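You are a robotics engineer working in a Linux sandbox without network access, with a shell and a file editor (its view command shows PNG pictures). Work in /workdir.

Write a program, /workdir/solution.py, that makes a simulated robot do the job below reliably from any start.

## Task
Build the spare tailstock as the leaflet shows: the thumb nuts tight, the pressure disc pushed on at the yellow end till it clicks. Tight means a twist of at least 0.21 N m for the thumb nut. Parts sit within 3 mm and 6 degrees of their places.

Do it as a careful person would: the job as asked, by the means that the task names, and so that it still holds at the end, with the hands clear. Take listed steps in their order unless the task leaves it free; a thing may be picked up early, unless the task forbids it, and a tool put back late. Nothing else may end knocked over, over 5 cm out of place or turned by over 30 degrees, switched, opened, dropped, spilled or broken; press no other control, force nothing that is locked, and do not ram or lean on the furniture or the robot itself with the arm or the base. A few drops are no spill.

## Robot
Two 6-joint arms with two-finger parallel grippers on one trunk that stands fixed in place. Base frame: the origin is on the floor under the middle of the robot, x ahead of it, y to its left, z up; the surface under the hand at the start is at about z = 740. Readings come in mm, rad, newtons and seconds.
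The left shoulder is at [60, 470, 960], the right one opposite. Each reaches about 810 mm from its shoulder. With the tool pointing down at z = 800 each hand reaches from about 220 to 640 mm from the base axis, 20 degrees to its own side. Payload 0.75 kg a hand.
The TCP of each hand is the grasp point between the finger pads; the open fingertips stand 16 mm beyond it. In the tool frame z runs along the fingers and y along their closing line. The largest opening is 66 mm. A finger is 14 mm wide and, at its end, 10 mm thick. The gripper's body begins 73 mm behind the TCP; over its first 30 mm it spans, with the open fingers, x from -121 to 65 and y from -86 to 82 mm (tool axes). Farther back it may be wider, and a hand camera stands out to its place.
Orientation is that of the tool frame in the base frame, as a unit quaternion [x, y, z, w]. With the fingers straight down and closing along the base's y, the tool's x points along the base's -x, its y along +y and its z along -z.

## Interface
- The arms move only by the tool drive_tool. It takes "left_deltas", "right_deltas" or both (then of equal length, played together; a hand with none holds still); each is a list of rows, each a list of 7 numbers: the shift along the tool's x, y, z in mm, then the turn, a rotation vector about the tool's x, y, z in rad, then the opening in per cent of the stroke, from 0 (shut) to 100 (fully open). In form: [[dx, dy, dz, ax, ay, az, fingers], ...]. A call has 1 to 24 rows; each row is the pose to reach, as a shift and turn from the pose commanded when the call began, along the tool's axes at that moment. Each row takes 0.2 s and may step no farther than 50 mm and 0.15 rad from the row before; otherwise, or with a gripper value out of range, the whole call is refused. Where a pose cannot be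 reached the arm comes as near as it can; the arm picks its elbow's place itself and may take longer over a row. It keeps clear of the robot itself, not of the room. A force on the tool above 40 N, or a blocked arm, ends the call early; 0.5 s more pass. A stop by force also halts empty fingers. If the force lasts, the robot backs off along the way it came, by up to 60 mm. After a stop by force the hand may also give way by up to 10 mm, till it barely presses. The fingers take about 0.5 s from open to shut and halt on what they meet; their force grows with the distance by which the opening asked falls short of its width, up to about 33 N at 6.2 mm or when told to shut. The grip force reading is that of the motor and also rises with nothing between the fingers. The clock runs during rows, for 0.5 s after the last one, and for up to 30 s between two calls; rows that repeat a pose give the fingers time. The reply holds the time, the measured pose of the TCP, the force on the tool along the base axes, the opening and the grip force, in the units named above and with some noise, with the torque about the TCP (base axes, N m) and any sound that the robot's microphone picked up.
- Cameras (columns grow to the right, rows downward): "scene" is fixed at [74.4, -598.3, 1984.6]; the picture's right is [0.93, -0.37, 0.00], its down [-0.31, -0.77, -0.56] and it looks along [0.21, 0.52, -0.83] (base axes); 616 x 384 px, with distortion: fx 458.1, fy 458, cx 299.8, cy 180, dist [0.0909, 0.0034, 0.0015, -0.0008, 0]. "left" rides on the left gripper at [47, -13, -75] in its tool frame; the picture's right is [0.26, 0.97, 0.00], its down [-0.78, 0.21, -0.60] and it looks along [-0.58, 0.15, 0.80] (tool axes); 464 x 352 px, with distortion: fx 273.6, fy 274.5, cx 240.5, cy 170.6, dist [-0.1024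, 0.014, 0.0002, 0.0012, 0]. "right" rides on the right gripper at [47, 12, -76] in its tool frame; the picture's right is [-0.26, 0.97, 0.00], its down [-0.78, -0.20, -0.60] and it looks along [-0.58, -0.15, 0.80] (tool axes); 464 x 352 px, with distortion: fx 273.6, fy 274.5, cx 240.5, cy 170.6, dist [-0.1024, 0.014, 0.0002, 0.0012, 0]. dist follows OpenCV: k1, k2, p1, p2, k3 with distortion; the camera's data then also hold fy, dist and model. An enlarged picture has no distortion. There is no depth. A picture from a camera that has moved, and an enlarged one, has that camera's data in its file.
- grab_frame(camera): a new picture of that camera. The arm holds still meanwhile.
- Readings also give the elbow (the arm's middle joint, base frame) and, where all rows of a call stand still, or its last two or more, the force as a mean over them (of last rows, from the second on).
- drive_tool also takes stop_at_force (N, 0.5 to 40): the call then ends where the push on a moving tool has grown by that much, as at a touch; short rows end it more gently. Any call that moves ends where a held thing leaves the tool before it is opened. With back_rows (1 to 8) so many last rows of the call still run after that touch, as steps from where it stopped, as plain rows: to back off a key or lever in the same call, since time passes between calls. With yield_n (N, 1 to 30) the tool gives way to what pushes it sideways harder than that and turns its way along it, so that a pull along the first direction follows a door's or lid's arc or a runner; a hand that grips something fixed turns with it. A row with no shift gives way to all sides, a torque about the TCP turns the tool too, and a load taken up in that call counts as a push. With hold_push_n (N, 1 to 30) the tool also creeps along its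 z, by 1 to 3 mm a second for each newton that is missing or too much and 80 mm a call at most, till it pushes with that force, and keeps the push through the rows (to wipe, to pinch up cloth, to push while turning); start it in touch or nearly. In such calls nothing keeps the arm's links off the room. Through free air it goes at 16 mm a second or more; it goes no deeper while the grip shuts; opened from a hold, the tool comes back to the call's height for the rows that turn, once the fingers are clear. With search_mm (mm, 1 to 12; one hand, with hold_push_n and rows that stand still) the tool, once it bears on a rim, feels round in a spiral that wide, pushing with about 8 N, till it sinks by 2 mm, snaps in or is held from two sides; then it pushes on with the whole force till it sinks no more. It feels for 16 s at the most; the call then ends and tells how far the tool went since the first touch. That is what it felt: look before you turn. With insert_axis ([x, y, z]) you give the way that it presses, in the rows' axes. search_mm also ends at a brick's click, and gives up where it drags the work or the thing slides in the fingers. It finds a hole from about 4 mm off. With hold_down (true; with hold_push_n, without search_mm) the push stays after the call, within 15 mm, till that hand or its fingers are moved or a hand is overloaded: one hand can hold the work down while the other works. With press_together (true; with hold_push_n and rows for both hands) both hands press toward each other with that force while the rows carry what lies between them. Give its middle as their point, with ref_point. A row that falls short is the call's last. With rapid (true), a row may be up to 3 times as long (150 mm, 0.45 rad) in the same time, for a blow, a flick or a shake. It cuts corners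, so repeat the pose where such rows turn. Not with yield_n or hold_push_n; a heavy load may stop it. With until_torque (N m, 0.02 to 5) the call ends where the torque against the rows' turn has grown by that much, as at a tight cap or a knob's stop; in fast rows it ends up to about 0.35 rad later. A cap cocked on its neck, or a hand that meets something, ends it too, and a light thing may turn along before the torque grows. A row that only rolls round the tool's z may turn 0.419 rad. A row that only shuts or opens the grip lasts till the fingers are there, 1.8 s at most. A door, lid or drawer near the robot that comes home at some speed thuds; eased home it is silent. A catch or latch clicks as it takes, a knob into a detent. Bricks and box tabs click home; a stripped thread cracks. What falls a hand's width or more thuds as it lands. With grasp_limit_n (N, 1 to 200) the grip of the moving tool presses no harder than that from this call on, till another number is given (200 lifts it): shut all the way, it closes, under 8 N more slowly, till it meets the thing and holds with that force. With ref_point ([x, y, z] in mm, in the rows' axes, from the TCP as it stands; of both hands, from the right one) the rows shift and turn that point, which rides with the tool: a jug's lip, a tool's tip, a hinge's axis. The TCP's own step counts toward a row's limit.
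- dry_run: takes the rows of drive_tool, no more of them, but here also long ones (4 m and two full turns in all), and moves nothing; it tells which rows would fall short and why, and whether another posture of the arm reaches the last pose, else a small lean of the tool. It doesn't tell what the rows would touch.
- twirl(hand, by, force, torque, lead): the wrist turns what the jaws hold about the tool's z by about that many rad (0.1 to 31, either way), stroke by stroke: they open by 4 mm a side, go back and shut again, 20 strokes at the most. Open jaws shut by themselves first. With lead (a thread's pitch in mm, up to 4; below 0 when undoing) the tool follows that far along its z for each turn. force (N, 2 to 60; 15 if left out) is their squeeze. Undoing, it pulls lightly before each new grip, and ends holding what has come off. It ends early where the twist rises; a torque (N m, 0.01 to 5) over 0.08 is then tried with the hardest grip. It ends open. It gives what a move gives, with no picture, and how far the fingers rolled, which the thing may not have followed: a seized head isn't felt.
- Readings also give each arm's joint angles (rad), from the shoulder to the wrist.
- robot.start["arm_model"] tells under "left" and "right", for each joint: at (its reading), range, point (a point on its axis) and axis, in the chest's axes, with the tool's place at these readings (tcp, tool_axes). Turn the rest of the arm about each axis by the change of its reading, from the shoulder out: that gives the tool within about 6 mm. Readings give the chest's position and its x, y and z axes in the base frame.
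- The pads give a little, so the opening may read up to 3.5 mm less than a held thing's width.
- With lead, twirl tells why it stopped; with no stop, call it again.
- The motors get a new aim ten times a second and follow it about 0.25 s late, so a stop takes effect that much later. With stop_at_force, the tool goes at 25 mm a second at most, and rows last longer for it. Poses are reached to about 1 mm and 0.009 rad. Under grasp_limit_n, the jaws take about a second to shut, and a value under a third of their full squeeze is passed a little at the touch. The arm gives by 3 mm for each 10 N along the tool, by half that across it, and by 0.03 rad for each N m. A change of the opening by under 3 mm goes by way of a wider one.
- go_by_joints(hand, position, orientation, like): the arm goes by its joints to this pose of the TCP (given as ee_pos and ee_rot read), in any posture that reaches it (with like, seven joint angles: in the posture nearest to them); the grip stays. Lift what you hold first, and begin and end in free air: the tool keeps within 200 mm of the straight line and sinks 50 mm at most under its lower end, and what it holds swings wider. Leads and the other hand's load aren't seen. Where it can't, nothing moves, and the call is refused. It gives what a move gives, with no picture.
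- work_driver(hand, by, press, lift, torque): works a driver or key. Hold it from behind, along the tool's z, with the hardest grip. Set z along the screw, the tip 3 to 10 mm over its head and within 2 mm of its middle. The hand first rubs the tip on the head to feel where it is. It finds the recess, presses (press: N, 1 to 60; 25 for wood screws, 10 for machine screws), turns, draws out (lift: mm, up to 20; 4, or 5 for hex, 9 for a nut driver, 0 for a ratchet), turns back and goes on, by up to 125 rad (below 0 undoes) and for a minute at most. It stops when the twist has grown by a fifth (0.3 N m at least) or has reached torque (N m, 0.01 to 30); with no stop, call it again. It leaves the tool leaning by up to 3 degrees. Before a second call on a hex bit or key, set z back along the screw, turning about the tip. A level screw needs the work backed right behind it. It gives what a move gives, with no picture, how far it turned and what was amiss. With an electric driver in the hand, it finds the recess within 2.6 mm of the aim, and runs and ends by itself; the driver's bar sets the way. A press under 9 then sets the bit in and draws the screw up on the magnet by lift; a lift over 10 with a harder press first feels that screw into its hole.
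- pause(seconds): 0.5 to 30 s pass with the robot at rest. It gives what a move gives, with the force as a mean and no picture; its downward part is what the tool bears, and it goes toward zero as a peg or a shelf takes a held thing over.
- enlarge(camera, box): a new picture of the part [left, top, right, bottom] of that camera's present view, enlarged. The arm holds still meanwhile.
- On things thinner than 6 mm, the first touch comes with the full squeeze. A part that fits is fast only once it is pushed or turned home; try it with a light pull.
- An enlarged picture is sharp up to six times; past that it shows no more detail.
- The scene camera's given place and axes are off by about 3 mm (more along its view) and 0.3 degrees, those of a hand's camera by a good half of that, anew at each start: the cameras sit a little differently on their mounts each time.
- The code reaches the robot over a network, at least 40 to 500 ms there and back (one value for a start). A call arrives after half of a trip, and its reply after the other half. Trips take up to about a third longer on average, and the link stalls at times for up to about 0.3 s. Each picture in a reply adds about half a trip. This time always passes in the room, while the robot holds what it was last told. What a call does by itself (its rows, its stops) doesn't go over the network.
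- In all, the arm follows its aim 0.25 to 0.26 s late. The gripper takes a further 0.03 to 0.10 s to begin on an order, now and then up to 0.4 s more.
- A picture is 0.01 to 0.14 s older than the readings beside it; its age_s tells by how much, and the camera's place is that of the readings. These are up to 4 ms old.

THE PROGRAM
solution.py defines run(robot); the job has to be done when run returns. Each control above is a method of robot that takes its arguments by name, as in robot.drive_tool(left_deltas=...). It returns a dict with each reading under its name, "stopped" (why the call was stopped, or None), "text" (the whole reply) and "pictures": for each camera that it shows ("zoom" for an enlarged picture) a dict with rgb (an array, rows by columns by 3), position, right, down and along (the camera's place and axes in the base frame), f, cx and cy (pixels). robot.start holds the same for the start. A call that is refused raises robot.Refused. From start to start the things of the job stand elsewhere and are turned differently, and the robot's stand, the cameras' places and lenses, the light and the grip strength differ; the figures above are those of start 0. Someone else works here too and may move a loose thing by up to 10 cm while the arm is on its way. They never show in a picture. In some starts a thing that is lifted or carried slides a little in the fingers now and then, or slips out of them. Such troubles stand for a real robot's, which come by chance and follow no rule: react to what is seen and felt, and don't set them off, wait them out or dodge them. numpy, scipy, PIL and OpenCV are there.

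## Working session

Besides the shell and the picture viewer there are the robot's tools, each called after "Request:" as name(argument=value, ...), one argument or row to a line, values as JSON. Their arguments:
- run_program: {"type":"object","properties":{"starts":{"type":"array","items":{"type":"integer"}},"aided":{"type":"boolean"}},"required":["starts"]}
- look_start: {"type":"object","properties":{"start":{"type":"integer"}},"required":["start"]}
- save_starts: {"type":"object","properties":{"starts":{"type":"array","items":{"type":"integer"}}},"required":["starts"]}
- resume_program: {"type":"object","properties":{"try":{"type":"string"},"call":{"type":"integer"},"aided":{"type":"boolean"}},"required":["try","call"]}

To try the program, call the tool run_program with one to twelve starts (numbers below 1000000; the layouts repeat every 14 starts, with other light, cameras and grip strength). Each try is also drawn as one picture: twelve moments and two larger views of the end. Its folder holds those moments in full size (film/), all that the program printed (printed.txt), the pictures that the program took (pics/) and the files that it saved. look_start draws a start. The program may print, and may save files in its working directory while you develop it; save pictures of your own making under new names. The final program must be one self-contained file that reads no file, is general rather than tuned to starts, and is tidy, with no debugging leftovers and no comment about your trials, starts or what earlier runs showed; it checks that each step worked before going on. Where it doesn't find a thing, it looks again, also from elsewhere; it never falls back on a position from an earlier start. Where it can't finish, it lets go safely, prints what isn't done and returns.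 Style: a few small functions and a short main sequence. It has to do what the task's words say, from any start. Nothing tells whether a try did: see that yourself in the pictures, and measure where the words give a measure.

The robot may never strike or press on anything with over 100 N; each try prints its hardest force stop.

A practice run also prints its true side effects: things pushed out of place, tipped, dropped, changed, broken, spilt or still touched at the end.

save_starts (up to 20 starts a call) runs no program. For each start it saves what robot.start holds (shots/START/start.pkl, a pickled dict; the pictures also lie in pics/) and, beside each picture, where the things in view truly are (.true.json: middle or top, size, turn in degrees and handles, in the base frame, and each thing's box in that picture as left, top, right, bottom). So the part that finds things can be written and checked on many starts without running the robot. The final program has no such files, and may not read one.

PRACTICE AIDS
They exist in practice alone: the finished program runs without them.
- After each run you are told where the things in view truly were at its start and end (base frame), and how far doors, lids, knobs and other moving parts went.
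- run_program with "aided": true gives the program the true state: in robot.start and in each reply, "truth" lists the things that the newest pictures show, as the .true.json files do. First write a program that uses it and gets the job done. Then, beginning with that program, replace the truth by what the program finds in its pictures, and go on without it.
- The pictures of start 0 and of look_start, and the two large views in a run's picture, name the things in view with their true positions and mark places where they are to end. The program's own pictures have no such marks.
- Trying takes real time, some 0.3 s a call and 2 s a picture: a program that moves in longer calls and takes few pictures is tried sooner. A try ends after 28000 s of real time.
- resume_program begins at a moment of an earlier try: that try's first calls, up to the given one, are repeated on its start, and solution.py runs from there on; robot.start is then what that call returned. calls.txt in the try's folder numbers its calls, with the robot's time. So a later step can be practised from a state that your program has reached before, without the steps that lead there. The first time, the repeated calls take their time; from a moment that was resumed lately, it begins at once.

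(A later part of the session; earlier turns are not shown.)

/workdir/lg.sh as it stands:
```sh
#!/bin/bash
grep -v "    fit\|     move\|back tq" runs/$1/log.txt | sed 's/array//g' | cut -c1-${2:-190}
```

```bash
cd /workdir && ./lg.sh 029_start1 170 | tail -120
```

```text
[243 548s]   taken True width 34.6 of 34.3
[255 578s] inspect shell left [301.  11. 750.] -> [(([298.5,  12.5, 750.4]), -1.0)]
[255 578s] take shell left at [299.  13. 750.] tool z [-0. -0. -1.] cost 3.4 legs 1 w 34.3 relay None
[260 586s]   taken True width 34.6 of 34.3
[272 610s]   mounted True [ 1.48 -0.45  0.72  0.07 -0.   -0.12] tool [ 1.45 -0.97  2.58] q6 0.87 w 34.6 F [0.7, -1.4, -1.1] [-0.14, -0.08, -0.04]
[275 614s]   SEATED leave True [ 1.47 -0.53  0.75  0.25 -0.1  -0.12] tool [ 0.65 -0.49 49.97] q6 0.87 w 42.5 F [-8.4, 7.3, -3.7] [-0.19, -0.11, 0.03]
[275 614s] ===== 7 a cap real 910 errors [ 0.6  0.  -0.  -0.2  0.1  0.5] [-0.1 -0.2 -0.   1.2 -2.   1.7]
[280 633s] inspect cap right [ 595. -392.  759.] -> [(([ 600.6, -376. ,  758.7]), 1.0)]
[280 633s] take cap right at [ 601. -376.  759.] tool z [ 0.61 -0.19 -0.77] cost 5.9 legs 1 w 28 relay None
[285 643s]   taken True width 27.9 of 28
[297 664s]   mounted True [ 1.1   0.96  1.91  0.05  0.24 -0.  ] tool [-4.75  0.86 32.88] q6 -1.78 w 27.9 F [-6.7, -17.2, -2.0] [0.16, -0.13, 0.24]
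[300 669s]   SEATED leave True [ 0.8   0.98  1.31  0.49  0.16 -0.08] tool [-19.52  -1.56  75.02] q6 -1.80 w 36.0 F [1.1, 3.2, -2.1] [0.01, -0.09, 0.04]
[300 669s] ===== 8 a cap real 984 errors [ 0.6  0.1 -0.  -0.2  0.1  0.5] [ 0.1 -0.4 -0.   1.1 -2.1  1.8]
[304 684s] inspect cap right [ 584. -108.  759.] -> [(([ 582.6, -107.4,  758.7]), 1.0)]
[304 684s] take cap right at [ 583. -107.  759.] tool z [ 0.01  0.42 -0.91] cost 9.6 legs 2 w 28 relay [300.  30. 740.]
[309 693s]   taken True width 27.8 of 28
[321 724s] inspect cap left [301.  31. 759.] -> [(([305.1,  80.9, 758.7]), 1.0)]
[323 728s] inspect cap left [305.  81. 759.] -> []
[325 732s] search [305.  81. 759.] [('cap', (([311., 131., 759.]), 1.0))]
[327 737s] inspect cap left [311. 131. 759.] -> [(([309.9, 130.6, 758.7]), 1.0)]
[327 737s] take cap left at [310. 131. 759.] tool z [-0.  0. -1.] cost 2.5 legs 1 w 28 relay None
[332 748s]   taken True width 27.7 of 28
[342 765s]   sweep 3.5 short [ 0.7 -1.   5. ]
[347 775s]   mounted True [ 1.   -1.07  0.88 -0.09  0.41 -0.09] tool [ 0.51 -1.   37.63] q6 -0.71 w 27.7 F [-6.2, 4.3, -1.2] [-0.18, -0.35, -0.05]
[350 780s]   SEATED leave True [ 0.97 -0.85  0.99  0.07  0.75 -0.04] tool [ 0.99 -0.7  82.43] q6 -0.71 w 35.9 F [-2.2, 2.1, -2.7] [0.03, -0.03, 0.02]
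[350 780s] ===== 9 a thumb nut real 1119 errors [ 0.6  0.1 -0.1 -0.2  0.   0.5] [ 0.  -0.2 -0.   1.1 -2.1  1.8]
[352 789s] inspect nut left [287. -68. 754.] -> [(([288.5, -66.4, 753.5]), 1.0)]
[352 789s] take nut left at [288. -66. 753.] tool z [ 0.  0. -1.] cost 2.9 legs 1 w 27.2 relay None
[357 805s]   taken True width 27.1 of 27.2
[367 821s]   mounted True [ 2.2  -1.51  8.74  0.01 -1.09 -0.11] tool [ 2.28 -1.31 38.57] q6 -1.19 w 27.1 F [-10.7, 7.8, -1.0] [-0.19, -0.14, -0.01]
[368 825s]     roll -1.19->2.59 0.4 True nut z 8.7 tool [ 1.07 -1.03 -2.21] w 27.1 tq 0.07
[375 838s]     roll -2.40->2.59 0.4 True nut z 8.7 tool [0.49 0.44 0.39] w 0.0 tq 0.00
[377 842s]   SEATED tighten False [ 2.2  -1.51  8.74  0.01 -1.09 -0.11] tool [ 2.42 -2.26 84.29] q6 2.60 w 34.8 F [7.2, -6.6, 0.2] [-0.02, -0.09, 0.01]
[379 853s] inspect nut left [489. 151. 834.] -> []
[384 867s] search [489. 151. 834.] [('nut', (([534.,  40., 752.]), 0.3))]
[389 900s] inspect nut right [ 429. -118.  754.] -> [(([ 434.4, -104.5,  753.5]), 1.0)]
[391 920s] inspect nut right [ 349. -191.  763.] -> [(([ 355.2, -176.5,  762.5]), 1.0)]
[391 920s] take nut right at [ 355. -177.  763.] tool z [-0. -0. -1.] cost 5.1 legs 2 w 27.2 relay [310.   0. 740.]
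[396 948s]   taken True width 25.8 of 27.2
[408 980s] inspect nut left [309.  -1. 754.] -> [(([308.7,   0.4, 753.5]), 1.0)]
[408 980s] take nut left at [309.   0. 754.] tool z [ 0. -0. -1.] cost 2.1 legs 1 w 27.2 relay None
[413 995s]   taken True width 26.8 of 27.2
[424 1013s]   mounted True [ 0.1   0.25  7.38 -0.06  0.03  0.04] tool [ 1.95  1.18 36.93] q6 -1.19 w 26.2 F [-4.3, 4.3, -0.1] [-0.05, -0.18, -0.06]
[425 1016s]     roll -1.19->2.59 0.4 True nut z 7.4 tool [-1.76 -0.03 -2.57] w 26.2 tq 0.09
[433 1031s]     roll -2.40->2.59 0.4 True nut z 6.8 tool [-0.13 -0.1   0.1 ] w 26.2 tq 0.02
[440 1044s]     roll -2.40->2.59 0.4 True nut z 5.9 tool [-0.15 -0.49  0.81] w 26.1 tq 0.08
[448 1058s]     roll -2.40->2.58 0.4 True nut z 4.7 tool [ 0.54 -0.23 -1.1 ] w 26.0 tq 0.05
[455 1072s]     roll -2.40->2.59 0.4 True nut z 3.7 tool [-0.34 -0.05  2.01] w 26.1 tq 0.02
[462 1085s]     roll -2.41->2.59 0.4 True nut z 3.0 tool [-0.39 -0.09 -0.65] w 26.2 tq 0.01
[493 1121s]     wind False -2.21:0.03(26.4,0.4) -2.01:0.13(26.4,0.4) -1.81:0.10(26.4,0.4) -1.61:0.05(26.4,0.4) -1.41:0.11(26.4,0.3) -1.21:0.05(26.4,0.3) -1.01:0.07(26.4,0
[520 1152s]     wind True -2.21:0.10(26.4,0.0) -2.01:0.09(26.0,0.0) -1.81:0.05(26.0,0.5) -1.61:0.05(26.0,0.1) -1.42:0.02(26.0,0.1) -1.21:0.03(26.0,0.3) -1.01:0.05(26.0,0.
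[522 1156s]   SEATED tighten True [ 0.18  0.66  0.47  0.21  0.11 -0.02] tool [-0.65  1.78 77.03] q6 1.64 w 35.5 F [1.9, -0.2, -0.2] [0.11, 0.25, 0.01]
[522 1156s] ===== 10 a thumb nut real 1681 errors [ 0.6  0.1 -0.  -0.2  0.1  0.5] [ 0.  -0.3  0.1  1.1 -2.2  1.8]
[527 1179s] inspect nut right [ 337. -405.  754.] -> [(([ 344.7, -387.7,  753.5]), 1.0)]
[527 1179s] take nut right at [ 345. -388.  754.] tool z [ 0.  0. -1.] cost 5.1 legs 2 w 27.2 relay [310.   0. 740.]
[532 1196s]   taken True width 26.5 of 27.2
[544 1228s] inspect nut left [311.   0. 754.] -> [(([310. ,   0.9, 753.5]), 1.0)]
[544 1228s] take nut left at [310.   1. 754.] tool z [ 0. -0. -1.] cost 2.1 legs 1 w 27.2 relay None
[549 1240s]   taken True width 26.4 of 27.2
[550 1242s] SLIPPED nut from [311.   1. 773.] at [310.   1. 805.] w 0.0 rows 6
[552 1244s] TEXT grab_frame ['taken']
[552 1244s]   truth []
[555 1252s] search [310.   1. 740.] [('nut', (([306.,   0., 754.]), 1.0))]
[557 1259s] inspect nut left [306.   0. 754.] -> [(([304.4,  -0.5, 753.5]), 1.0)]
[557 1259s] take nut left at [304.  -0. 754.] tool z [-0.  0. -1.] cost 2.1 legs 1 w 27.2 relay None
[562 1270s]   taken True width 26.3 of 27.2
[574 1290s]   mounted True [ 0.76  0.78  7.26  0.15 -0.37  0.2 ] tool [-0.27  0.04 38.08] q6 -1.31 w 26.2 F [-4.1, 4.2, 2.5] [0.0, -0.22, -0.03]
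[575 1293s]     roll -1.31->2.59 0.4 True nut z 7.3 tool [ 0.31 -0.68 -1.43] w 26.2 tq 0.04
[582 1306s]     roll -2.40->2.58 0.4 True nut z 6.6 tool [ 0.6  -0.93 -0.3 ] w 26.2 tq 0.08
[589 1320s]     roll -2.40->2.60 0.4 True nut z 5.7 tool [-0.5  -0.2  -2.23] w 26.1 tq 0.06
[596 1332s]     roll -2.40->2.59 0.4 True nut z 4.9 tool [ 0.17 -0.26  0.95] w 26.1 tq 0.00
[603 1345s]     roll -2.40->2.59 0.4 True nut z 3.8 tool [-0.   -0.58  0.16] w 26.0 tq 0.07
[610 1358s]     roll -2.40->2.59 0.4 True nut z 2.9 tool [ 0.39 -0.33  0.58] w 26.2 tq 0.00
[641 1393s]     wind False -2.21:-0.01(26.2,1.1) -2.00:0.05(26.2,0.8) -1.80:0.04(26.2,0.9) -1.60:0.01(26.2,0.5) -1.41:0.04(26.2,0.6) -1.20:0.06(26.2,0.6) -1.00:0.03(26.2,
[668 1424s]     wind True -2.21:0.11(26.4,0.7) -2.02:0.09(26.4,0.6) -1.81:0.06(26.4,0.6) -1.61:0.06(26.4,0.6) -1.41:0.10(26.0,0.6) -1.21:0.07(26.0,0.2) -1.01:0.03(26.0,0.
[670 1428s]   SEATED tighten True [-0.45  0.36  0.85  0.2   0.7   0.29] tool [-0.27  1.49 77.54] q6 1.58 w 35.2 F [-5.1, 4.9, -3.2] [-0.05, -0.02, -0.02]
[670 1428s] ===== 11 a thumb nut real 2036 errors [ 0.6  0.1 -0.  -0.2  0.   0.5] [-0.  -0.3  0.2  1.1 -2.2  1.8]
[675 1447s] inspect nut right [ 435. -106.  754.] -> [(([ 435.9, -106.3,  753.5]), 1.0)]
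[675 1447s] take nut right at [ 436. -106.  754.] tool z [ 0.  0. -1.] cost 7.4 legs 2 w 27.2 relay [310.   0. 740.]
[680 1462s]   taken True width 26.3 of 27.2
[692 1492s] inspect nut left [309.  -0. 754.] -> [(([308.3,   0.4, 753.5]), 1.0)]
[692 1492s] take nut left at [308.   0. 754.] tool z [-0.06 -0.16 -0.98] cost 4.4 legs 1 w 27.2 relay None
[697 1502s]   taken True width 27.2 of 27.2
[706 1518s]   sweep 3.5 short [ 1.9 -0.9  6.1]
[708 1525s]   sweep 5 short [0.2 0.4 6.2]
[711 1531s]   mounted True [-0.3   0.55  8.47  0.02  0.2   0.08] tool [-0.27  0.49 39.89] q6 -0.30 w 25.9 F [-8.8, 8.0, -3.0] [-0.1, -0.17, 0.02]
[712 1534s]     roll -0.30->2.59 0.4 True nut z 8.5 tool [-1.82  0.68 -0.95] w 26.2 tq -0.01
[719 1547s]     roll -2.40->2.58 0.4 True nut z 7.6 tool [-1.36  0.54  1.3 ] w 26.3 tq 0.06
[726 1559s]     roll -2.40->2.58 0.4 True nut z 6.8 tool [-0.44  0.57  3.28] w 26.5 tq 0.07
[733 1572s]     roll -2.40->2.58 0.4 True nut z 5.7 tool [-1.33  0.64  2.02] w 26.2 tq 0.09
[740 1584s]     roll -2.40->2.58 0.4 True nut z 4.8 tool [-1.15  0.7   2.37] w 26.1 tq 0.03
[748 1600s]     roll -2.40->2.59 0.4 True nut z 3.8 tool [-0.74  0.29 -0.61] w 26.4 tq 0.07
[755 1613s]     roll -2.40->2.58 0.4 True nut z 3.0 tool [-0.32  0.35 -2.3 ] w 26.4 tq 0.05
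[786 1648s]     wind False -2.21:0.05(27.5,1.1) -2.01:0.06(27.4,1.2) -1.81:0.12(27.4,1.2) -1.61:0.05(27.4,1.0) -1.41:0.06(27.5,1.3) -1.22:0.09(27.4,1.3) -1.01:0.05(27.2,1
[811 1676s]     wind True -2.21:0.08(27.5,0.8) -2.01:0.07(27.5,0.7) -1.81:0.05(27.5,1.5) -1.62:0.09(27.5,1.5) -1.41:0.10(27.3,1.5) -1.21:0.11(27.2,1.5) -1.01:0.09(27.1,1.
[813 1680s]   SEATED tighten True [ 0.15  0.    0.85 -0.57  0.05  0.09] tool [-8.2   5.13 76.81] q6 1.20 w 34.7 F [0.8, -1.2, -1.1] [0.04, 0.05, 0.01]
[813 1680s] ===== 12 a thumb nut real 2361 errors [ 0.6  0.1  0.  -0.2 -0.   0.5] [-0.  -0.4  0.3  1.1 -2.2  1.8]
[815 1688s] inspect nut left [534.  39. 752.] -> [(([538. ,  36.6, 752.4]), 0.3)]
[835 1759s] search [538.  37. 752.] [('nut', (([199., 151., 754.]), -0.0))]
[838 1770s] inspect nut left [199. 151. 754.] -> []
[891 1910s] survey pla[443 100] spi[578 162] nut[ 355 -152] dis[573  44]S nut[573  -7]S missing []
[891 1910s] search [199. 151. 754.] [('nut', (([573.,  -7., 752.]), 0.3))]
[894 1922s] inspect nut right [573.  -7. 752.] -> []
[913 1978s] search [573.  -7. 752.] [('nut', (([199., 137., 752.]), 0.3))]
[915 1987s] inspect nut left [199. 137. 752.] -> [(([220.5, -12.2, 753.7]), 0.0)]
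[917 2003s] inspect nut left [220. -12. 754.] -> []
[941 2083s] search [220. -12. 754.] [('nut', (([211., 272., 754.]), -0.0))]
[943 2090s] inspect nut left [211. 272. 754.] -> [(([216.5, 243. , 753.7]), -0.0)]
[945 2104s] inspect nut left [216. 243. 754.] -> []
[948 2113s] search [216. 243. 754.] [('nut', (([192.,  73., 754.]), 0.0))]
[950 2130s] inspect nut left [192.  73. 754.] -> []
[952 2138s] search [192.  73. 754.] [('nut', (([236., -97., 752.]), 0.3))]
[957 2158s] inspect nut right [236. -97. 752.] -> [(([243.2, -76.2, 753.7]), 0.0)]
[960 2173s] inspect nut right [243. -76. 754.] -> []
[1006 2287s] survey pla[443 100] spi[579 162] nut[ 356 -152] dis[574  44]S nut[572  -9]S missing []
[1006 2287s] search [243. -76. 754.] [('nut', (([572.,  -9., 752.]), 0.3))]
[1009 2300s] inspect nut right [572.  -9. 752.] -> []
[1044 2411s] search [572.  -9. 752.] [('nut', (([210., 275., 754.]), 0.0))]
[1044 2411s] Stopped: found no part for it that can be picked up. Not done: a thumb nut, the pressure disc
[1047 2420s] real time 3100
```

```bash
cd /workdir && awk -F'[][ ]' '$2>=357 && $2<=392' runs/029_start1/log.txt | sed 's/array//g' | cut -c1-210; cat ov.py; ls runs/029_start1/o03[5-9]*
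```

```text
[357 805s]   taken True width 27.1 of 27.2
[358 807s]       move l 4 by [-0.  0. 30.] miss [ 0.3 -1.7  0.1] dq [  0 -43 -16   0  59   0] mq [  0   8 -16  -2   6   0] shift [-3.5  1.9 -6.8] F [0.5, -1.7, -2.8] R 584
[359 811s]       move l 11 by [198.3 222.4 211.6] miss [-0.1  1.5  1.6] dq [ 530 -358  -30    2  393    9] mq [ 1 -3  1  4  4  3] shift [-2.9  2.  -6.9] F [-12.1, 9.1, -9.1] R 588
[360 811s]     fit plate 0.87/57 moved [-0.59  0.77 -0.48] 0.1
[360 811s]     fit nut* 0.82/94 moved [-0.21  0.02  0.7 ] 0.5
[361 814s]       move l 7 by [   0.3   -0.8 -128.3] miss [-1.  -1.9 -0.1] dq [  -2    8  414    4 -424   -7] mq [-4  3 -4  1  3 -6] shift [-3.   2.2 -6.8] F [-4.6, 3.9, -2.9] R 546
[362 816s]       move l 4 by [  1.2   1.6 -20.6] miss [-0.6 -0.6 -0.1] dq [  4  18  37   0 -58   5] mq [-1 -1  3 -1 -2 -4] shift [-2.8  2.2 -6.8] F [-3.5, 2.5, -4.3] R 541
[363 816s]     fit plate 0.86/72 moved [ 0.33 -0.41  0.37] 0.1
[363 816s]     fit nut* 0.76/86 moved [-0.19 -0.09  0.32] 0.1
[364 818s]       move l 2 by [ 1.   0.3 -9.8] miss [ 0.1 -0.7 -1.3] dq [  0  12  10   2 -24   3] mq [-1  3 -1  0 -2  2] shift [-3.   2.2 -6.5] F [4.2, -3.6, -2.0] R 539
[365 820s]       move l 3 by [-0.1  0.6 -8.7] miss [ 1.  -1.4  4.1] dq [  0   9  13   0 -22  -2] mq [-1 -5 -5  0  2  2] shift [-3.   2.2 -6.5] F [-0.3, -0.1, 0.9] R 538
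[366 821s]       move l 2 by [-1.   1.4 -5. ] miss [ 1.  -1.4  5. ] dq [ 0  6  5  0 -3 -2] mq [-1 -6 -6  0  4  2] shift [-3.   2.2 -6.5] F [-10.7, 7.8, -1.0] R 538
[367 821s]     fit plate 0.87/72 moved [-0.94  0.29 -0.75] 0.2
[367 821s]     fit nut* 0.73/91 moved [0.29 0.19 0.17] 0.7
[367 821s]   mounted True [ 2.2  -1.51  8.74  0.01 -1.09 -0.11] tool [ 2.28 -1.31 38.57] q6 -1.19 w 27.1 F [-10.7, 7.8, -1.0] [-0.19, -0.14, -0.01]
[368 825s]     roll -1.19->2.59 0.4 True nut z 8.7 tool [ 1.07 -1.03 -2.21] w 27.1 tq 0.07
[370 830s]     back tq -0.04
[371 830s]     fit plate 0.86/46 moved [-0.37 -0.51  0.2 ] 0.1
[371 830s]     fit nut 0.24/94 moved [-0.13  1.04  1.08] 0.4
[371 830s]     fit nut 0.23/74 moved [  1.2    0.8  -23.66] 0.1
[371 830s]     fit nut 0.29/59 moved [  0.65   0.94 -25.59] 0.2
[372 832s]       move l 1 by [ 0.  -1.1 10.8] miss [-0.2  0.7 -1.7] dq [ -1 -12 -13   0  23 -12] mq [  1  -3  12  -2 -13   3] shift [-2.8  2.1 -6.1] F [-2.1, 0.8, -2.0] R 540
[373 834s]       move l 2 by [ 0.2 -0.7 -5.3] miss [ 1.   0.2 -0.8] dq [-1 11 -2  1 -4 -3] mq [ 1  1  2  0 -6  3] shift [-3.   2.  -5.9] F [1.2, -0.5, -2.0] R 538
[375 838s]     roll -2.40->2.59 0.4 True nut z 8.7 tool [0.49 0.44 0.39] w 0.0 tq 0.00
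[377 842s]       move l 4 by [-0.4  0.1 45. ] miss [ 1.4 -0.8 -1.3] dq [  0 -47 -67   0 115   0] mq [ 0  3  0  0 -9 -1] shift [-3.1  2.1 -5.6] F [7.2, -6.6, 0.2] R 547
[377 842s]   SEATED tighten False [ 2.2  -1.51  8.74  0.01 -1.09 -0.11] tool [ 2.42 -2.26 84.29] q6 2.60 w 34.8 F [7.2, -6.6, 0.2] [-0.02, -0.09, 0.01]
[378 853s]       move l 1 by [ 6.3  0.8 13.9] miss [-0.7  2.3 -2.2] dq [   7   15  -75    2   66 -106] mq [ 2 -2 11  3 -3  0] shift [-2.7  0.9 -4.6] F [1.2, -1.5, 0.5] R 557
[379 853s]     fit plate 0.82/201 moved [-0.16  0.69 -0.44] 0.1
[379 853s]     fit spindle rest 0.56/34 moved [-0.5   0.12 -0.34] 0.1
[379 853s] inspect nut left [489. 151. 834.] -> []
[381 862s]       move l 24 by [-83.   36.6 167.6] miss [-0.6 -2.   0.2] dq [  -39  -446   169   -10   189 -2533] mq [ -4   7 -11   0   9  -1] shift [-2.4  1.6 -5.5] F [3.0, -3.7, 0.7] R 533
[382 862s]     fit plate 0.85/104 moved [-1.22  1.08 -1.15] 0.2
[382 862s]     fit spindle rest 0.78/82 moved [ 0.03  1.32 -0.48] 0.1
[382 862s]     fit disc 0.69/55 moved [ 3.68 10.83 -0.01] 0.3
[383 867s]       move l 3 by [ 49.    0.8 -95.5] miss [ 2.3 -1.7  0.8] dq [  64  140  103   -1 -247    2] mq [ -1   9 -17   3   6   3] shift [-3.1  1.8 -5.4] F [2.8, -2.4, -0.7] R 519
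[384 867s]     fit plate 0.85/47 moved [ 0.81  0.71 -0.05] 0.1
[384 867s]     fit spindle rest 0.71/100 moved [-0.02 -0.3  -0.7 ] 0.1
[384 867s]     fit disc 0.66/68 moved [0.29 0.1  0.03] 0.1
[384 867s]     fit nut 0.67/14 moved [ 0.59 -3.78 -0.  ] 7.1
[384 867s] search [489. 151. 834.] [('nut', (([534.,  40., 752.]), 0.3))]
[386 894s]       move l 27 by [-352.1  579.5  -64.1] miss [ 0.1 -1.9  0.3] dq [2016 -485  887   -6 -302   29] mq [-1 -5  4 -1  3  0] shift [-3.3  2.4 -5.7] F [2.2, 4.5, -0.4] R 339
[388 900s]       move r 23 by [160.1 560.7 -91. ] miss [-0.1 -0.2  0. ] dq [1555  741 -797   -2   50 -809] mq [ 0 -2  3  0 -3  0] shift [0.3 0.1 0.4] F [4.9, 5.7, -0.2] R 509
[389 900s]     fit nut 0.79/59 moved [ 0.07  0.08 -0.12] 3.4
[389 900s]     fit nut board 0.85/31 moved [ 0.14 -0.52 -0.75] 0.1
[389 900s] inspect nut right [ 429. -118.  754.] -> [(([ 434.4, -104.5,  753.5]), 1.0)]
[390 920s]       move r 9 by [-79.8 -73.3   7.6] miss [1.2 2.6 1.7] dq [   2 -318  533    0 -211   15] mq [ 4  1 -8 -4  2  4] shift [-0.4 -0.9 -0.3] F [4.5, 4.0, -1.3] R 404
[391 920s]     fit nut 0.73/46 moved [ 0.86  1.5  -0.08] 1.3
[391 920s]     fit nut board 0.82/81 moved [1.24 0.51 0.09] 0.2
[391 920s] inspect nut right [ 349. -191.  763.] -> [(([ 355.2, -176.5,  762.5]), 1.0)]
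[391 920s] take nut right at [ 355. -177.  763.] tool z [-0. -0. -1.] cost 5.1 legs 2 w 27.2 relay [310.   0. 740.]
[392 942s]       move r 3 by [  6.1  20.3 -35.3] miss [-2.6 -0.7 -1. ] dq [ 24 120 -60   4 -58  14] mq [ 4 -2  8 -2 -3  0] shift [ 0.3 -0.8 -0.2] F [2.6, 2.7, -1.8] R 418
import sys,cv2,numpy as np,glob
d=glob.glob(f'runs/{sys.argv[1]}*')[0] if not sys.argv[1].startswith('runs') else sys.argv[1]
ims=[]
for n in sys.argv[2:]:
    n=str(min((int(f[-8:-4]) for f in glob.glob(d+'/o*.jpg')),key=lambda k:abs(k-int(n))))
    im=cv2.imread(f'{d}/o{int(n):04d}.jpg'); cv2.putText(im,n,(5,20),0,.7,(0,255,255),2); ims.append(im)
cols=2 if len(ims)<=4 else 3
if len(ims)>4: ims=[cv2.resize(i,None,fx=.75,fy=.75,interpolation=cv2.INTER_AREA) for i in ims]
h=max(i.shape[0] for i in ims); w=max(i.shape[1] for i in ims)
out=np.zeros((h*((len(ims)+cols-1)//cols),w*min(cols,len(ims)),3),np.uint8)
for k,i in enumerate(ims): out[k//cols*h:k//cols*h+i.shape[0],k%cols*w:k%cols*w+i.shape[1]]=i
cv2.imwrite('tmp/a.png',out)
runs/029_start1/o0350.jpg
runs/029_start1/o0352.jpg
runs/029_start1/o0354.jpg
runs/029_start1/o0360.jpg
runs/029_start1/o0363.jpg
runs/029_start1/o0367.jpg
runs/029_start1/o0371.jpg
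runs/029_start1/o0379.jpg
runs/029_start1/o0382.jpg
runs/029_start1/o0384.jpg
runs/029_start1/o0389.jpg
runs/029_start1/o0391.jpg
runs/029_start1/o0393.jpg
runs/029_start1/o0399.jpg
```

```bash
cd /workdir && ./lg.sh 029_start9 170 | sed -n '/===== 9/,$p' | grep -v "roll \|wind" ; echo; ./lg.sh 029_start13 170 | sed -n '/===== 9/,$p' | grep -v "roll \|wind"; ./lg.sh 029_start13 250 | head -5
```

```text
[329 922s] ===== 9 a thumb nut real 1178 errors [ 0.  -0.2  0.3 -0.  -0.  -2.4] [-1.3  0.2 -0.3  2.9  1.4  1.1]
[331 947s] inspect nut right [ 424. -199.  754.] -> [(([ 423.6, -199.6,  753.5]), 1.0)]
[333 973s] inspect nut right [ 424. -200.  754.] -> [(([ 423.2, -199.4,  753.5]), 1.0)]
[333 973s] take nut right at [ 423. -199.  754.] tool z [-0.56  0.12 -0.82] cost 7.8 legs 2 w 27.2 relay [340. 150. 740.]
[338 1000s]   taken True width 27.0 of 27.2
[351 1045s] inspect nut left [340. 151. 754.] -> [(([339.6, 150.7, 753.5]), 1.0)]
[351 1045s] take nut left at [340. 151. 754.] tool z [ 0.15 -0.08 -0.98] cost 4.3 legs 1 w 27.2 relay None
[356 1062s]   taken True width 27.0 of 27.2
[366 1082s]   mounted True [ 0.23 -0.2   7.65 -0.13 -0.16 -0.09] tool [ 1.61 -1.14 39.27] q6 -0.24 w 27.0 F [9.7, -11.2, 5.9] [0.15, 0.1, 0.0]
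[461 1264s]   SEATED tighten True [ 0.3   0.    0.64 -0.43 -0.19 -0.11] tool [-4.52  4.54 75.8 ] q6 0.00 w 35.6 F [1.5, -1.5, -0.1] [0.23, 0.21, -0.01]
[461 1264s] ===== 10 a thumb nut real 1679 errors [-0.  -0.2  0.3  0.  -0.  -2.5] [-1.3  0.  -0.1  2.9  1.4  1.1]
[465 1288s] inspect nut right [ 328. -242.  763.] -> [(([ 315.5, -240.3,  762.5]), 1.0)]
[465 1288s] take nut right at [ 315. -240.  763.] tool z [-0.38  0.43 -0.82] cost 5.6 legs 2 w 27.2 relay [340. 150. 740.]
[470 1308s]   taken True width 25.9 of 27.2
[472 1313s] STOPPED drive_tool stopped in row 8 (right hand): the held thing left the tool; the commanded pose is now the measured one
[472 1313s] TEXT drive_tool ['heard: thud, thud']
[472 1313s] SLIPPED nut from [ 319. -244.  807.] at [ 342. -218.  889.] w 0.0 rows 35
[474 1316s] TEXT grab_frame ['taken']
[474 1316s]   truth []
[481 1333s] search [ 342. -218.  740.] [('nut', (([194., -61., 754.]), -0.0))]
[483 1352s] inspect nut right [ 519. -403.  754.] -> [(([ 508.4, -406.9,  753.5]), 1.0)]
[483 1352s] take nut right at [ 508. -407.  754.] tool z [ 0.24  0.52 -0.82] cost 5.6 legs 2 w 27.2 relay [340. 150. 740.]
[488 1374s]   taken True width 26.1 of 27.2
[501 1413s] inspect nut left [341. 153. 754.] -> [(([341.7, 153.2, 753.5]), 1.0)]
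[501 1413s] take nut left at [342. 153. 754.] tool z [-0. -0. -1.] cost 2.1 legs 1 w 27.2 relay None
[506 1428s]   taken True width 26.9 of 27.2
[516 1448s]   mounted True [ 0.86 -0.39  8.66 -0.18 -0.45  0.14] tool [-0.21 -0.91 40.02] q6 -1.39 w 26.5 F [2.8, -3.3, 1.8] [0.26, 0.19, 0.0]
[587 1593s]   SEATED tighten True [-0.16  0.    1.34  0.05  0.4   0.06] tool [-2.23 -0.87 79.16] q6 1.40 w 35.2 F [-5.2, 6.3, -3.1] [-0.01, -0.08, -0.02]
[587 1593s] ===== 11 a thumb nut real 2075 errors [-0.  -0.2  0.4  0.  -0.  -2.5] [-1.2  0.1 -0.2  2.9  1.4  1.1]
[590 1620s] inspect nut left [344. -62. 754.] -> [(([344.5, -62.4, 753.5]), -1.0)]
[590 1620s] take nut left at [345. -62. 754.] tool z [ 0.74 -0.2  -0.64] cost 15.1 legs 3 w 16.8 relay [352. 167. 754.]
[596 1654s]   taken True width 16.0 of 16.8
[607 1692s] inspect nut right [342. 159. 754.] -> [(([342.9, 159. , 753.7]), -0.0)]
[607 1692s] take nut right at [343. 159. 754.] tool z [ 0.67  0.37 -0.64] cost 9.8 legs 2 w 27.2 relay [ 470. -160.  740.]
[612 1711s]   taken True width 27.0 of 27.2
[622 1739s] inspect nut right [ 470. -160.  754.] -> [(([ 470.1, -160.8,  753.5]), 1.0)]
[622 1739s] take nut right at [ 470. -161.  753.] tool z [ 0.07  0.16 -0.98] cost 4.3 legs 1 w 27.2 relay None
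[627 1752s]   taken True width 27.1 of 27.2
[640 1784s]   mounted True [ 0.83  0.43  7.7   0.19 -0.89  0.12] tool [-1.32 -0.28 39.29] q6 -2.60 w 26.1 F [-5.4, -5.6, -1.9] [0.01, -0.13, -0.01]
[733 1960s]   SEATED tighten True [ 0.66 -0.17  0.46 -0.22 -1.69  0.15] tool [-5.03 -2.81 73.26] q6 0.65 w 34.8 F [16.7, 17.6, 1.7] [-0.21, 0.24, -0.01]
[733 1960s] ===== 12 a thumb nut real 2545 errors [-0.  -0.2  0.4  0.  -0.  -2.5] [-1.2  0.1 -0.1  2.8  1.4  1.1]
[735 1970s] inspect nut right [194. -61. 754.] -> [(([138.7,  25. , 752.4]), 0.3)]
[736 1981s] TEXT drive_tool ["right hand out of reach, approached as far as the arm can: row 19 (row 19: the arm would meet the robot's body; short by 33.0 mm and 0.0 rad
[737 1981s] inspect nut right [139.  25. 752.] -> []
[744 2005s] search [139.  25. 752.] [('nut', (([ 218., -152.,  752.]), 0.3))]
[749 2025s] inspect nut right [ 218. -152.  752.] -> [(([ 225.1, -134.3,  753.7]), -0.0)]
[751 2033s] inspect nut right [ 225. -134.  754.] -> [(([ 229.6, -136.2,  753.7]), -0.0)]
[751 2033s] take nut right at [ 230. -136.  754.] tool z [-0.4   0.41 -0.82] cost 6.8 legs 2 w 27.2 relay [ 470. -160.  740.]
[753 2039s]   taken False width 37.5 of 27.2
[756 2053s] inspect nut right [ 230. -136.  754.] -> []
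[767 2088s] search [ 230. -136.  754.] [('nut', (([192., 146., 754.]), -0.0))]
[770 2102s] inspect nut left [192. 146. 754.] -> []
[775 2116s] search [192. 146. 754.] [('nut', (([197., 142., 752.]), 0.3))]
[777 2128s] inspect nut left [197. 142. 752.] -> [(([147. ,  22.6, 752.4]), 0.3)]
[781 2154s] TEXT drive_tool ["right hand out of reach, approached as far as the arm can: row 12 (row 12: the arm would meet the robot's body; short by 32.0 mm and 0.0 rad
[782 2154s] inspect nut right [147.  23. 752.] -> []
[789 2177s] search [147.  23. 752.] [('nut', (([ 216., -155.,  754.]), 0.0))]
[794 2200s] inspect nut right [ 216. -155.  754.] -> [(([ 233.9, -142.5,  753.7]), -0.0)]
[797 2214s] inspect nut right [ 234. -142.  754.] -> []
[808 2250s] search [ 234. -142.  754.] [('nut', (([198., 156., 754.]), -0.0))]
[811 2270s] inspect nut left [198. 156. 754.] -> []
[814 2280s] search [198. 156. 754.] [('nut', (([180., 268., 752.]), 0.3))]
[816 2291s] inspect nut left [180. 268. 752.] -> []
[818 2297s] search [180. 268. 752.] [('nut', (([229., 454., 754.]), 0.0))]
[820 2308s] inspect nut left [229. 454. 754.] -> []
[822 2315s] search [229. 454. 754.] [('nut', (([220., 520., 754.]), 0.0))]
[824 2329s] inspect nut left [220. 520. 754.] -> [(([199. , 495.8, 753.5]), 1.0)]
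[826 2339s] inspect nut left [199. 496. 754.] -> []
[836 2368s] search [199. 496. 754.] [('nut', (([204., 161., 752.]), 0.3))]
[838 2380s] inspect nut left [204. 161. 752.] -> []
[842 2389s] search [204. 161. 752.] [('nut', (([192., 131., 754.]), 0.0))]
[842 2389s] Stopped: found no part for it that can be picked up. Not done: a thumb nut, the pressure disc
[845 2400s] real time 2992

[319 737s] ===== 9 a thumb nut real 991 errors [ 1.  -0.1 -0.4 -2.5  1.2 -1.9] [-0.   0.2 -0.4 -0.4  0.9 -0.1]
[321 759s] inspect nut left [ 349. -152.  754.] -> [(([ 350.1, -152.8,  753.5]), 1.0)]
[321 759s] take nut left at [ 350. -153.  754.] tool z [ 0.14 -0.56 -0.82] cost 5.6 legs 2 w 27.2 relay [300. 280. 740.]
[326 781s]   taken True width 26.1 of 27.2
[336 806s] inspect nut left [301. 280. 754.] -> [(([301.5, 280.5, 753.5]), 1.0)]
[336 806s] take nut left at [302. 280. 754.] tool z [ 0.  0. -1.] cost 2.1 legs 1 w 27.2 relay None
[341 823s]   taken True width 26.3 of 27.2
[352 842s]   mounted True [ 0.57  0.19  7.4   0.51 -0.83 -0.16] tool [ 0.7   0.05 37.14] q6 -1.27 w 26.2 F [-8.3, 9.4, 1.7] [-0.11, -0.3, -0.07]
[450 978s]   SEATED tighten True [ 0.37  0.34  0.59  0.78 -0.33 -0.12] tool [ 0.1  -1.11 73.84] q6 1.81 w 35.1 F [3.2, -2.7, -0.6] [0.12, 0.0, -0.02]
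[450 978s] ===== 10 a thumb nut real 1330 errors [ 1.   0.  -0.4 -2.5  1.1 -1.9] [-0.   0.2 -0.4 -0.4  0.9 -0.1]
[455 1016s] inspect nut right [ 370. -302.  754.] -> [(([ 370. , -301.8,  753.5]), 1.0)]
[455 1016s] take nut right at [ 370. -302.  754.] tool z [-0. -0. -1.] cost 6.0 legs 2 w 27.2 relay [280. -80. 740.]
[460 1045s]   taken True width 27.0 of 27.2
[472 1080s] inspect nut left [279. -81. 754.] -> [(([278.7, -81.5, 753.5]), 1.0)]
[474 1092s] inspect nut left [279. -82. 754.] -> [(([278.8, -80.9, 753.5]), 1.0)]
[474 1092s] take nut left at [279. -81. 754.] tool z [ 0.07 -0.06 -1.  ] cost 3.1 legs 1 w 27.2 relay None
[479 1105s]   taken True width 26.1 of 27.2
[489 1121s]   mounted True [-0.09  0.1   7.66 -0.18  0.   -0.35] tool [-0.68 -0.34 34.63] q6 -1.50 w 26.1 F [1.7, -3.6, 5.1] [0.13, 0.04, 0.01]
[584 1250s]   SEATED tighten True [-0.81  0.85  0.65  1.06  1.13 -0.2 ] tool [-3.3  -0.05 78.09] q6 1.41 w 35.1 F [-2.6, 4.1, -4.0] [-0.27, -0.15, -0.03]
[584 1250s] ===== 11 a thumb nut real 1730 errors [ 1.  -0.  -0.3 -2.5  1.1 -1.9] [-0.   0.3 -0.6 -0.4  1.  -0.1]
[589 1267s] inspect nut right [ 278. -188.  754.] -> [(([ 276.5, -193.5,  762.5]), 1.0)]
[589 1267s] take nut right at [ 276. -194.  762.] tool z [-0.03  0.17 -0.98] cost 4.5 legs 1 w 27.2 relay None
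[594 1278s]   taken True width 26.6 of 27.2
[606 1302s]   mounted True [ 0.32  0.14  7.68  0.38 -0.33 -0.14] tool [-0.54 -0.62 37.7 ] q6 -2.73 w 25.9 F [8.0, 10.1, 5.8] [-0.23, 0.18, -0.01]
[698 1434s]   SEATED tighten True [ 0.51 -0.1   0.52 -0.17 -0.58 -0.1 ] tool [-5.58 -3.33 78.05] q6 0.26 w 35.0 F [-6.2, -7.9, -4.1] [0.22, -0.22, 0.02]
[698 1434s] ===== 12 a thumb nut real 1966 errors [ 1.  -0.  -0.3 -2.5  1.1 -1.9] [ 0.1  0.2 -0.5 -0.4  0.9  0.1]
[701 1446s] inspect nut right [189. -20. 754.] -> []
[703 1453s] search [189. -20. 754.] [('nut', (([ 182., -122.,  752.]), 0.3))]
[705 1461s] inspect nut right [ 182. -122.  752.] -> [(([ 183.1, -103.2,  753.7]), -0.0)]
[711 1481s] search [ 183. -103.  754.] [('nut', (([ 189., -151.,  752.]), 0.3))]
[713 1494s] inspect nut right [ 189. -151.  752.] -> []
[717 1503s] search [ 189. -151.  752.] [('nut', (([ 187., -151.,  754.]), -0.0))]
[719 1515s] inspect nut right [ 187. -151.  754.] -> []
[723 1523s] search [ 187. -151.  754.] [('nut', (([ 190., -163.,  752.]), 0.3))]
[725 1535s] inspect nut right [ 190. -163.  752.] -> []
[729 1542s] search [ 190. -163.  752.] [('nut', (([ 190., -177.,  754.]), -0.0))]
[731 1554s] inspect nut right [ 190. -177.  754.] -> []
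[735 1562s] search [ 190. -177.  754.] [('nut', (([ 190., -171.,  754.]), -1.0))]
[737 1575s] inspect nut right [ 190. -171.  754.] -> []
[741 1586s] search [ 190. -171.  754.] [('nut', (([ 188., -179.,  754.]), -1.0))]
[743 1599s] inspect nut right [ 188. -179.  754.] -> []
[747 1609s] search [ 188. -179.  754.] [('nut', (([ 184., -168.,  754.]), 0.0))]
[749 1622s] inspect nut right [ 184. -168.  754.] -> []
[753 1630s] search [ 184. -168.  754.] [('nut', (([ 189., -160.,  754.]), -0.0))]
[755 1640s] inspect nut right [ 189. -160.  754.] -> []
[759 1648s] search [ 189. -160.  754.] [('nut', (([ 180., -167.,  754.]), 0.0))]
[761 1659s] inspect nut right [ 180. -167.  754.] -> []
[769 1676s] search [ 180. -167.  754.] [('nut', (([ 261., -405.,  754.]), 1.0))]
[769 1676s] Stopped: found no part for it that can be picked up. Not done: a thumb nut, the pressure disc
[772 1684s] real time 2331
[14 17s] survey pla[388  42] spi[543  68] blo[310 346] blo[328 231] cap[ 575 -158] she[475 394] she[ 521 -312]F she[479 262] she[ 458 -203]F dis[532 -48]S spi[548 111]S nut[ 347 -155] nut[ 280 -191] missing ['nut board', 'cap', 'nut', 'nut']
[71 225s] search [420.  50. 740.] [('nut board', (([ 278., -219.,  748.]), 1.0)), ('cap', (([ 376., -450.,  759.]), 1.0)), ('nut', (([189., -22., 754.]), -0.0)), ('nut', (([ 370., -303.,  754.]), 1.0))]
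[71 225s] ===== 0 a block real 282 errors [ 0.6  0.5 -1.1 -2.3  1.6 -2.2] [ 0.  -0.2  0.1 -0.7  0.5  0.3]
[76 241s] inspect block left [330. 237. 761.] -> [(([328.9, 237. , 761. ]), 1.0)]
[76 241s] take block left at [329. 237. 761.] tool z [-0.12  0.12 -0.98] cost 2.4 legs 1 w 28 relay None
```

```bash
cd /workdir && python3 ov.py 029_start1 363 367 371 382 384 815; cat src/f_find.py
```

```text
# ------------------------------------------------------------------ finding things

NEAR, FAR = (180, -590), (730, 680)
LEAFLET = Solid(painted(UNSURE, box((215, 520), (-340, 340), (0, 1))))


def from_above(pictures, camera, low, high):
    """The pictures of one camera, joined into a view straight down with one pixel to a millimetre of bench."""
    frame = frame_of(pictures[0])
    x, y, z = frame[:3, 3]
    joined = dict(position=[x, y, z], right=-Y, down=-X, along=-Z, f=z - TABLE, cx=high[1] - y, cy=high[0] - x)
    aim, size = inv(frame) @ frame_of(joined), (int(high[1] - low[1]), int(high[0] - low[0]))
    total, weight = np.zeros((size[1], size[0], 3), np.float32) + 0.001 * camera.colour, 0.001
    for picture in pictures:
        warp = lens_of(joined) @ aim[:3, :3].T @ np.linalg.inv(lens_of(picture))
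        inner = np.pad(np.ones(np.subtract(picture['rgb'].shape[:2], 4), np.uint8), 2)
        share = cv2.warpPerspective(cv2.distanceTransform(inner, cv2.DIST_L1, 3), warp, size)[..., None] ** 2
        rgb = np.float32(picture['rgb'] / exposure(picture['rgb'], camera.colour))
        total, weight = total + share * cv2.warpPerspective(rgb, warp, size, flags=cv2.INTER_CUBIC), weight + share
    return View(dict(joined, rgb=total / weight), camera, aim)


def silhouette(canvas, solid, pixels):
    """Paint a solid, given the pixels of its vertices, on the canvas."""
    for piece in np.split(pixels, solid.splits):
        if abs(piece).max() < 8000:
            cv2.fillConvexPoly(canvas, cv2.convexHull(np.int32(piece * 8)), 1, shift=3)
    return canvas


def best_match(view, kind, placed, small, shrink):
    """How well the kind's silhouette suits a shrunken map of evidence, and the pose nearby where it suits best."""
    pixels = (view.pixels(apply(placed, kind.vertices)).clip(-300, 1500) + 0.5) / shrink - 0.5
    corner, reach = np.int32(pixels.min(0)) - 2, int((0.4 * kind.radius + 6) / shrink)
    size = np.int32(pixels.max(0)) + 4 - corner
    mask = silhouette(np.zeros(size[::-1], np.float32), kind, pixels - corner)
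    around = cv2.warpAffine(small, np.c_[np.eye(2), reach - corner], (size + 2 * reach).tolist())
    _, score, _, at = cv2.minMaxLoc(cv2.matchTemplate(around, mask, cv2.TM_CCOEFF))
    return score / mask.var() / mask.size, shifted(placed, shrink * np.array([reach - at[1], reach - at[0], 0]))


def settled(fixtures, kind, placed):
    """The same pose, at the height of the bench or of the fixture that it is over."""
    middle, lift = apply(placed, kind.centre), 0
    for fixture, back in fixtures:
        if kind not in FIXTURES and (abs(apply(back, middle)[:2]) < fixture.vertices.max(0)[:2]).all():
            lift = PLATE_TOP if fixture is PLATE else 18 if kind is SPINDLE else 9
    return shifted(placed, Z * (TABLE + lift - kind.bottom(placed)))


def guesses(view, kind, evidence, fixtures, wanted):
    """For the likeliest blobs of evidence, the poses at which the kind's silhouette suits them, with their scores."""
    smooth = cv2.blur(cv2.blur(evidence, (kind.girth,) * 2), (int(kind.radius),) * 2)
    smooth -= cv2.blur(evidence, (int(4 * kind.radius),) * 2)
    shrink = 1 + kind.girth // 14 + (kind.radius > 50)
    small = cv2.resize(evidence, None, None, 1 / shrink, 1 / shrink, cv2.INTER_AREA)
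    for (fixture, back), turn in product(fixtures, (0, HALF)):
        if fixture is STAND and kind in ON_STAND:
            yield 0.45, inv(back) @ turned(Z, turn) @ pose(ON_STAND[kind], ON_SIDE)
    for _ in range(2 * wanted + 2):
        _, strength, _, seed = cv2.minMaxLoc(smooth)
        if strength < 0.06:
            return
        cv2.circle(smooth, seed, int(1.2 * kind.radius), 0, -1)
        found = []
        for lie, span, _ in kind.lies:
            spot = on_level(view.frame, view.lens, [seed], apply(lie, kind.centre)[2])[0] * [1, 1, 0]
            headings = np.arange(0, max(span - 1e-3, 1e-3), HALF / (6 + 2 * int(kind.radius / 12)))
            tries = [best_match(view, kind, settled(fixtures, kind, pose(spot, Z * heading) @ lie), small, shrink)
                     for heading in headings]
            found += [(score, settled(fixtures, kind, placed)) for i, (score, placed) in enumerate(tries)
                      if score >= max(tries[i - 1][0], tries[(i + 1) % len(tries)][0])]
        best = max(score for score, _ in found)
        yield from [(score, placed) for score, placed in found if score > max(0.2, best * (0.5 if kind is NUT else 0.75))]


def evidence_for(bench, view, kind):
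    """How much each pixel looks like the kind, leaving out the floor and the things already known.

    What is seen far behind the plate counts less, as the leaflet's drawings there look like parts.
    """
    steel = np.max([ramp(view.cool, 0.08, 0.16), ramp(view.light, 0.15, 0.3), 0.5 * ramp(view.light, -0.1, -0.4)], 0)
    evidence = np.max([steel if paint == STEEL else view.tints[..., paint] for paint in kind.colours], 0)
    if STEEL in kind.colours and view.camera is bench.camera:
        evidence[FAR[0] - bench.front:] = 0
    known, behind = np.zeros((2, *evidence.shape), np.float32)
    for solid, placed in bench.solids():
        if solid not in FIXTURES or set(solid.colours) & set(kind.colours):
            silhouette(known, solid, view.pixels(apply(placed, solid.vertices)))
        if solid is PLATE:
            silhouette(behind, LEAFLET, view.pixels(LEAFLET.vertices + placed[:3, 3]))
    return evidence * (1 - cv2.dilate(known, np.ones((5, 5)))) * (1 - 0.65 * behind)


def find(bench, top, kind, view=None, hints=()):
    """Look for the missing things of a kind in a view from above; a finer view of the same moment may judge."""
    missing = bench.missing(kind)
    view, others, ranked, found = view or top, bench.solids(), [], []
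    fixtures = [(thing.kind, inv(thing.pose)) for thing in bench.known(*FIXTURES)]
    ideas = [*hints, *guesses(top, kind, evidence_for(bench, top, kind), fixtures, len(missing))] if missing else []
    for score, placed in ideas:
        trial = fit(view, missing[0].put(placed, flat(5, 0.15, 0.5)), others, enough=2)
        missing[0].local = None
        ranked.append((trial.share + score / 2, trial.pose))
    for merit, placed in sorted(ranked, key=lambda entry: -entry[0]):
        taken = [thing.centre for thing in bench.known(kind)] + bench.decoys
        apart = [norm((spot - apply(placed, kind.centre))[:2]) for spot in taken]
        if missing and merit > (0.68 if kind in FIXTURES else 0.8) and min(apart, default=99) > 25:
            resting = settled(fixtures, kind, placed)
            found.append(missing.pop(0).put(resting if placed[2, 3] < resting[2, 3] + 6 else placed, flat(7, 0.03, 0.3)))
            if view is not top:
                found[-1].loosen(flat(20, 0.2, 0))
                bench.fit(view, found[-1], enough=0, search=False)
    return found


def front_edge(top):
    """The x at which the bench ends toward the robot, or drops out of sight."""
    floor = np.median(top.light[-120:], 1) < -0.2
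    return NEAR[0] + 120 - int(np.r_[floor, True].argmax())


def survey(bench):
    """With the arms aside, look for all missing things with the fixed camera."""
    for arm in bench.arms:
        arm.park()
    tiles = [box((x - 145, x + 145), (y - 170, y + 170), [TABLE]) for x in (325, 585) for y in (-420, -110, 200, 510)]
    top = from_above([bench.camera.picture(tile) for tile in tiles], bench.camera, NEAR, FAR)
    bench.front = front_edge(top)
    for kind in KINDS:
        find(bench, top, kind)
```

View /workdir/tmp/a.png

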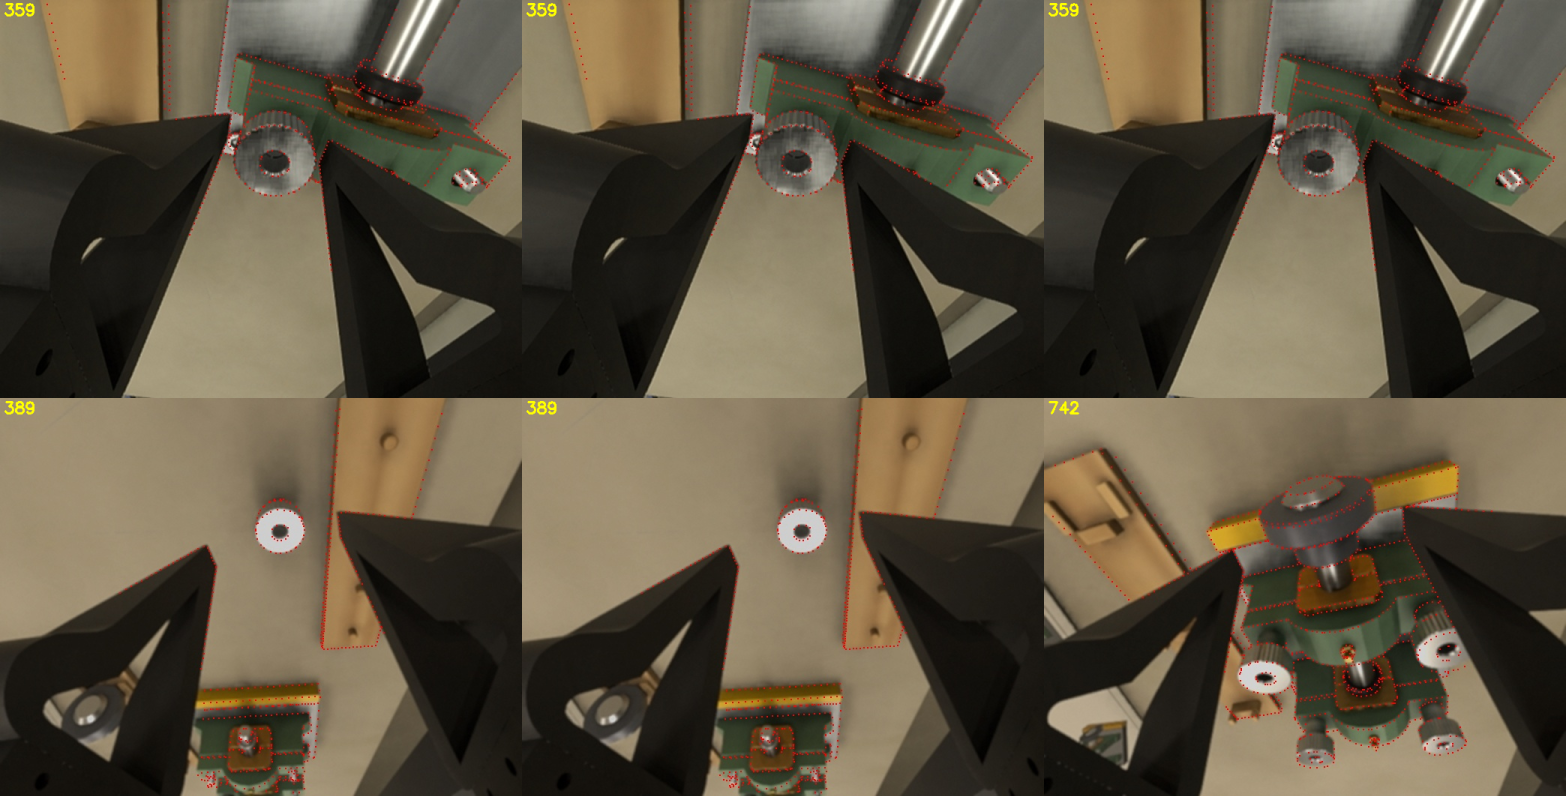

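```bash
cd /workdir && sed -i "s|^d=.*|d='runs/'+sys.argv[1]|" ov.py && python3 ov.py 029_start1 363 367 371 382 384 815
```

```text
(no output)
```

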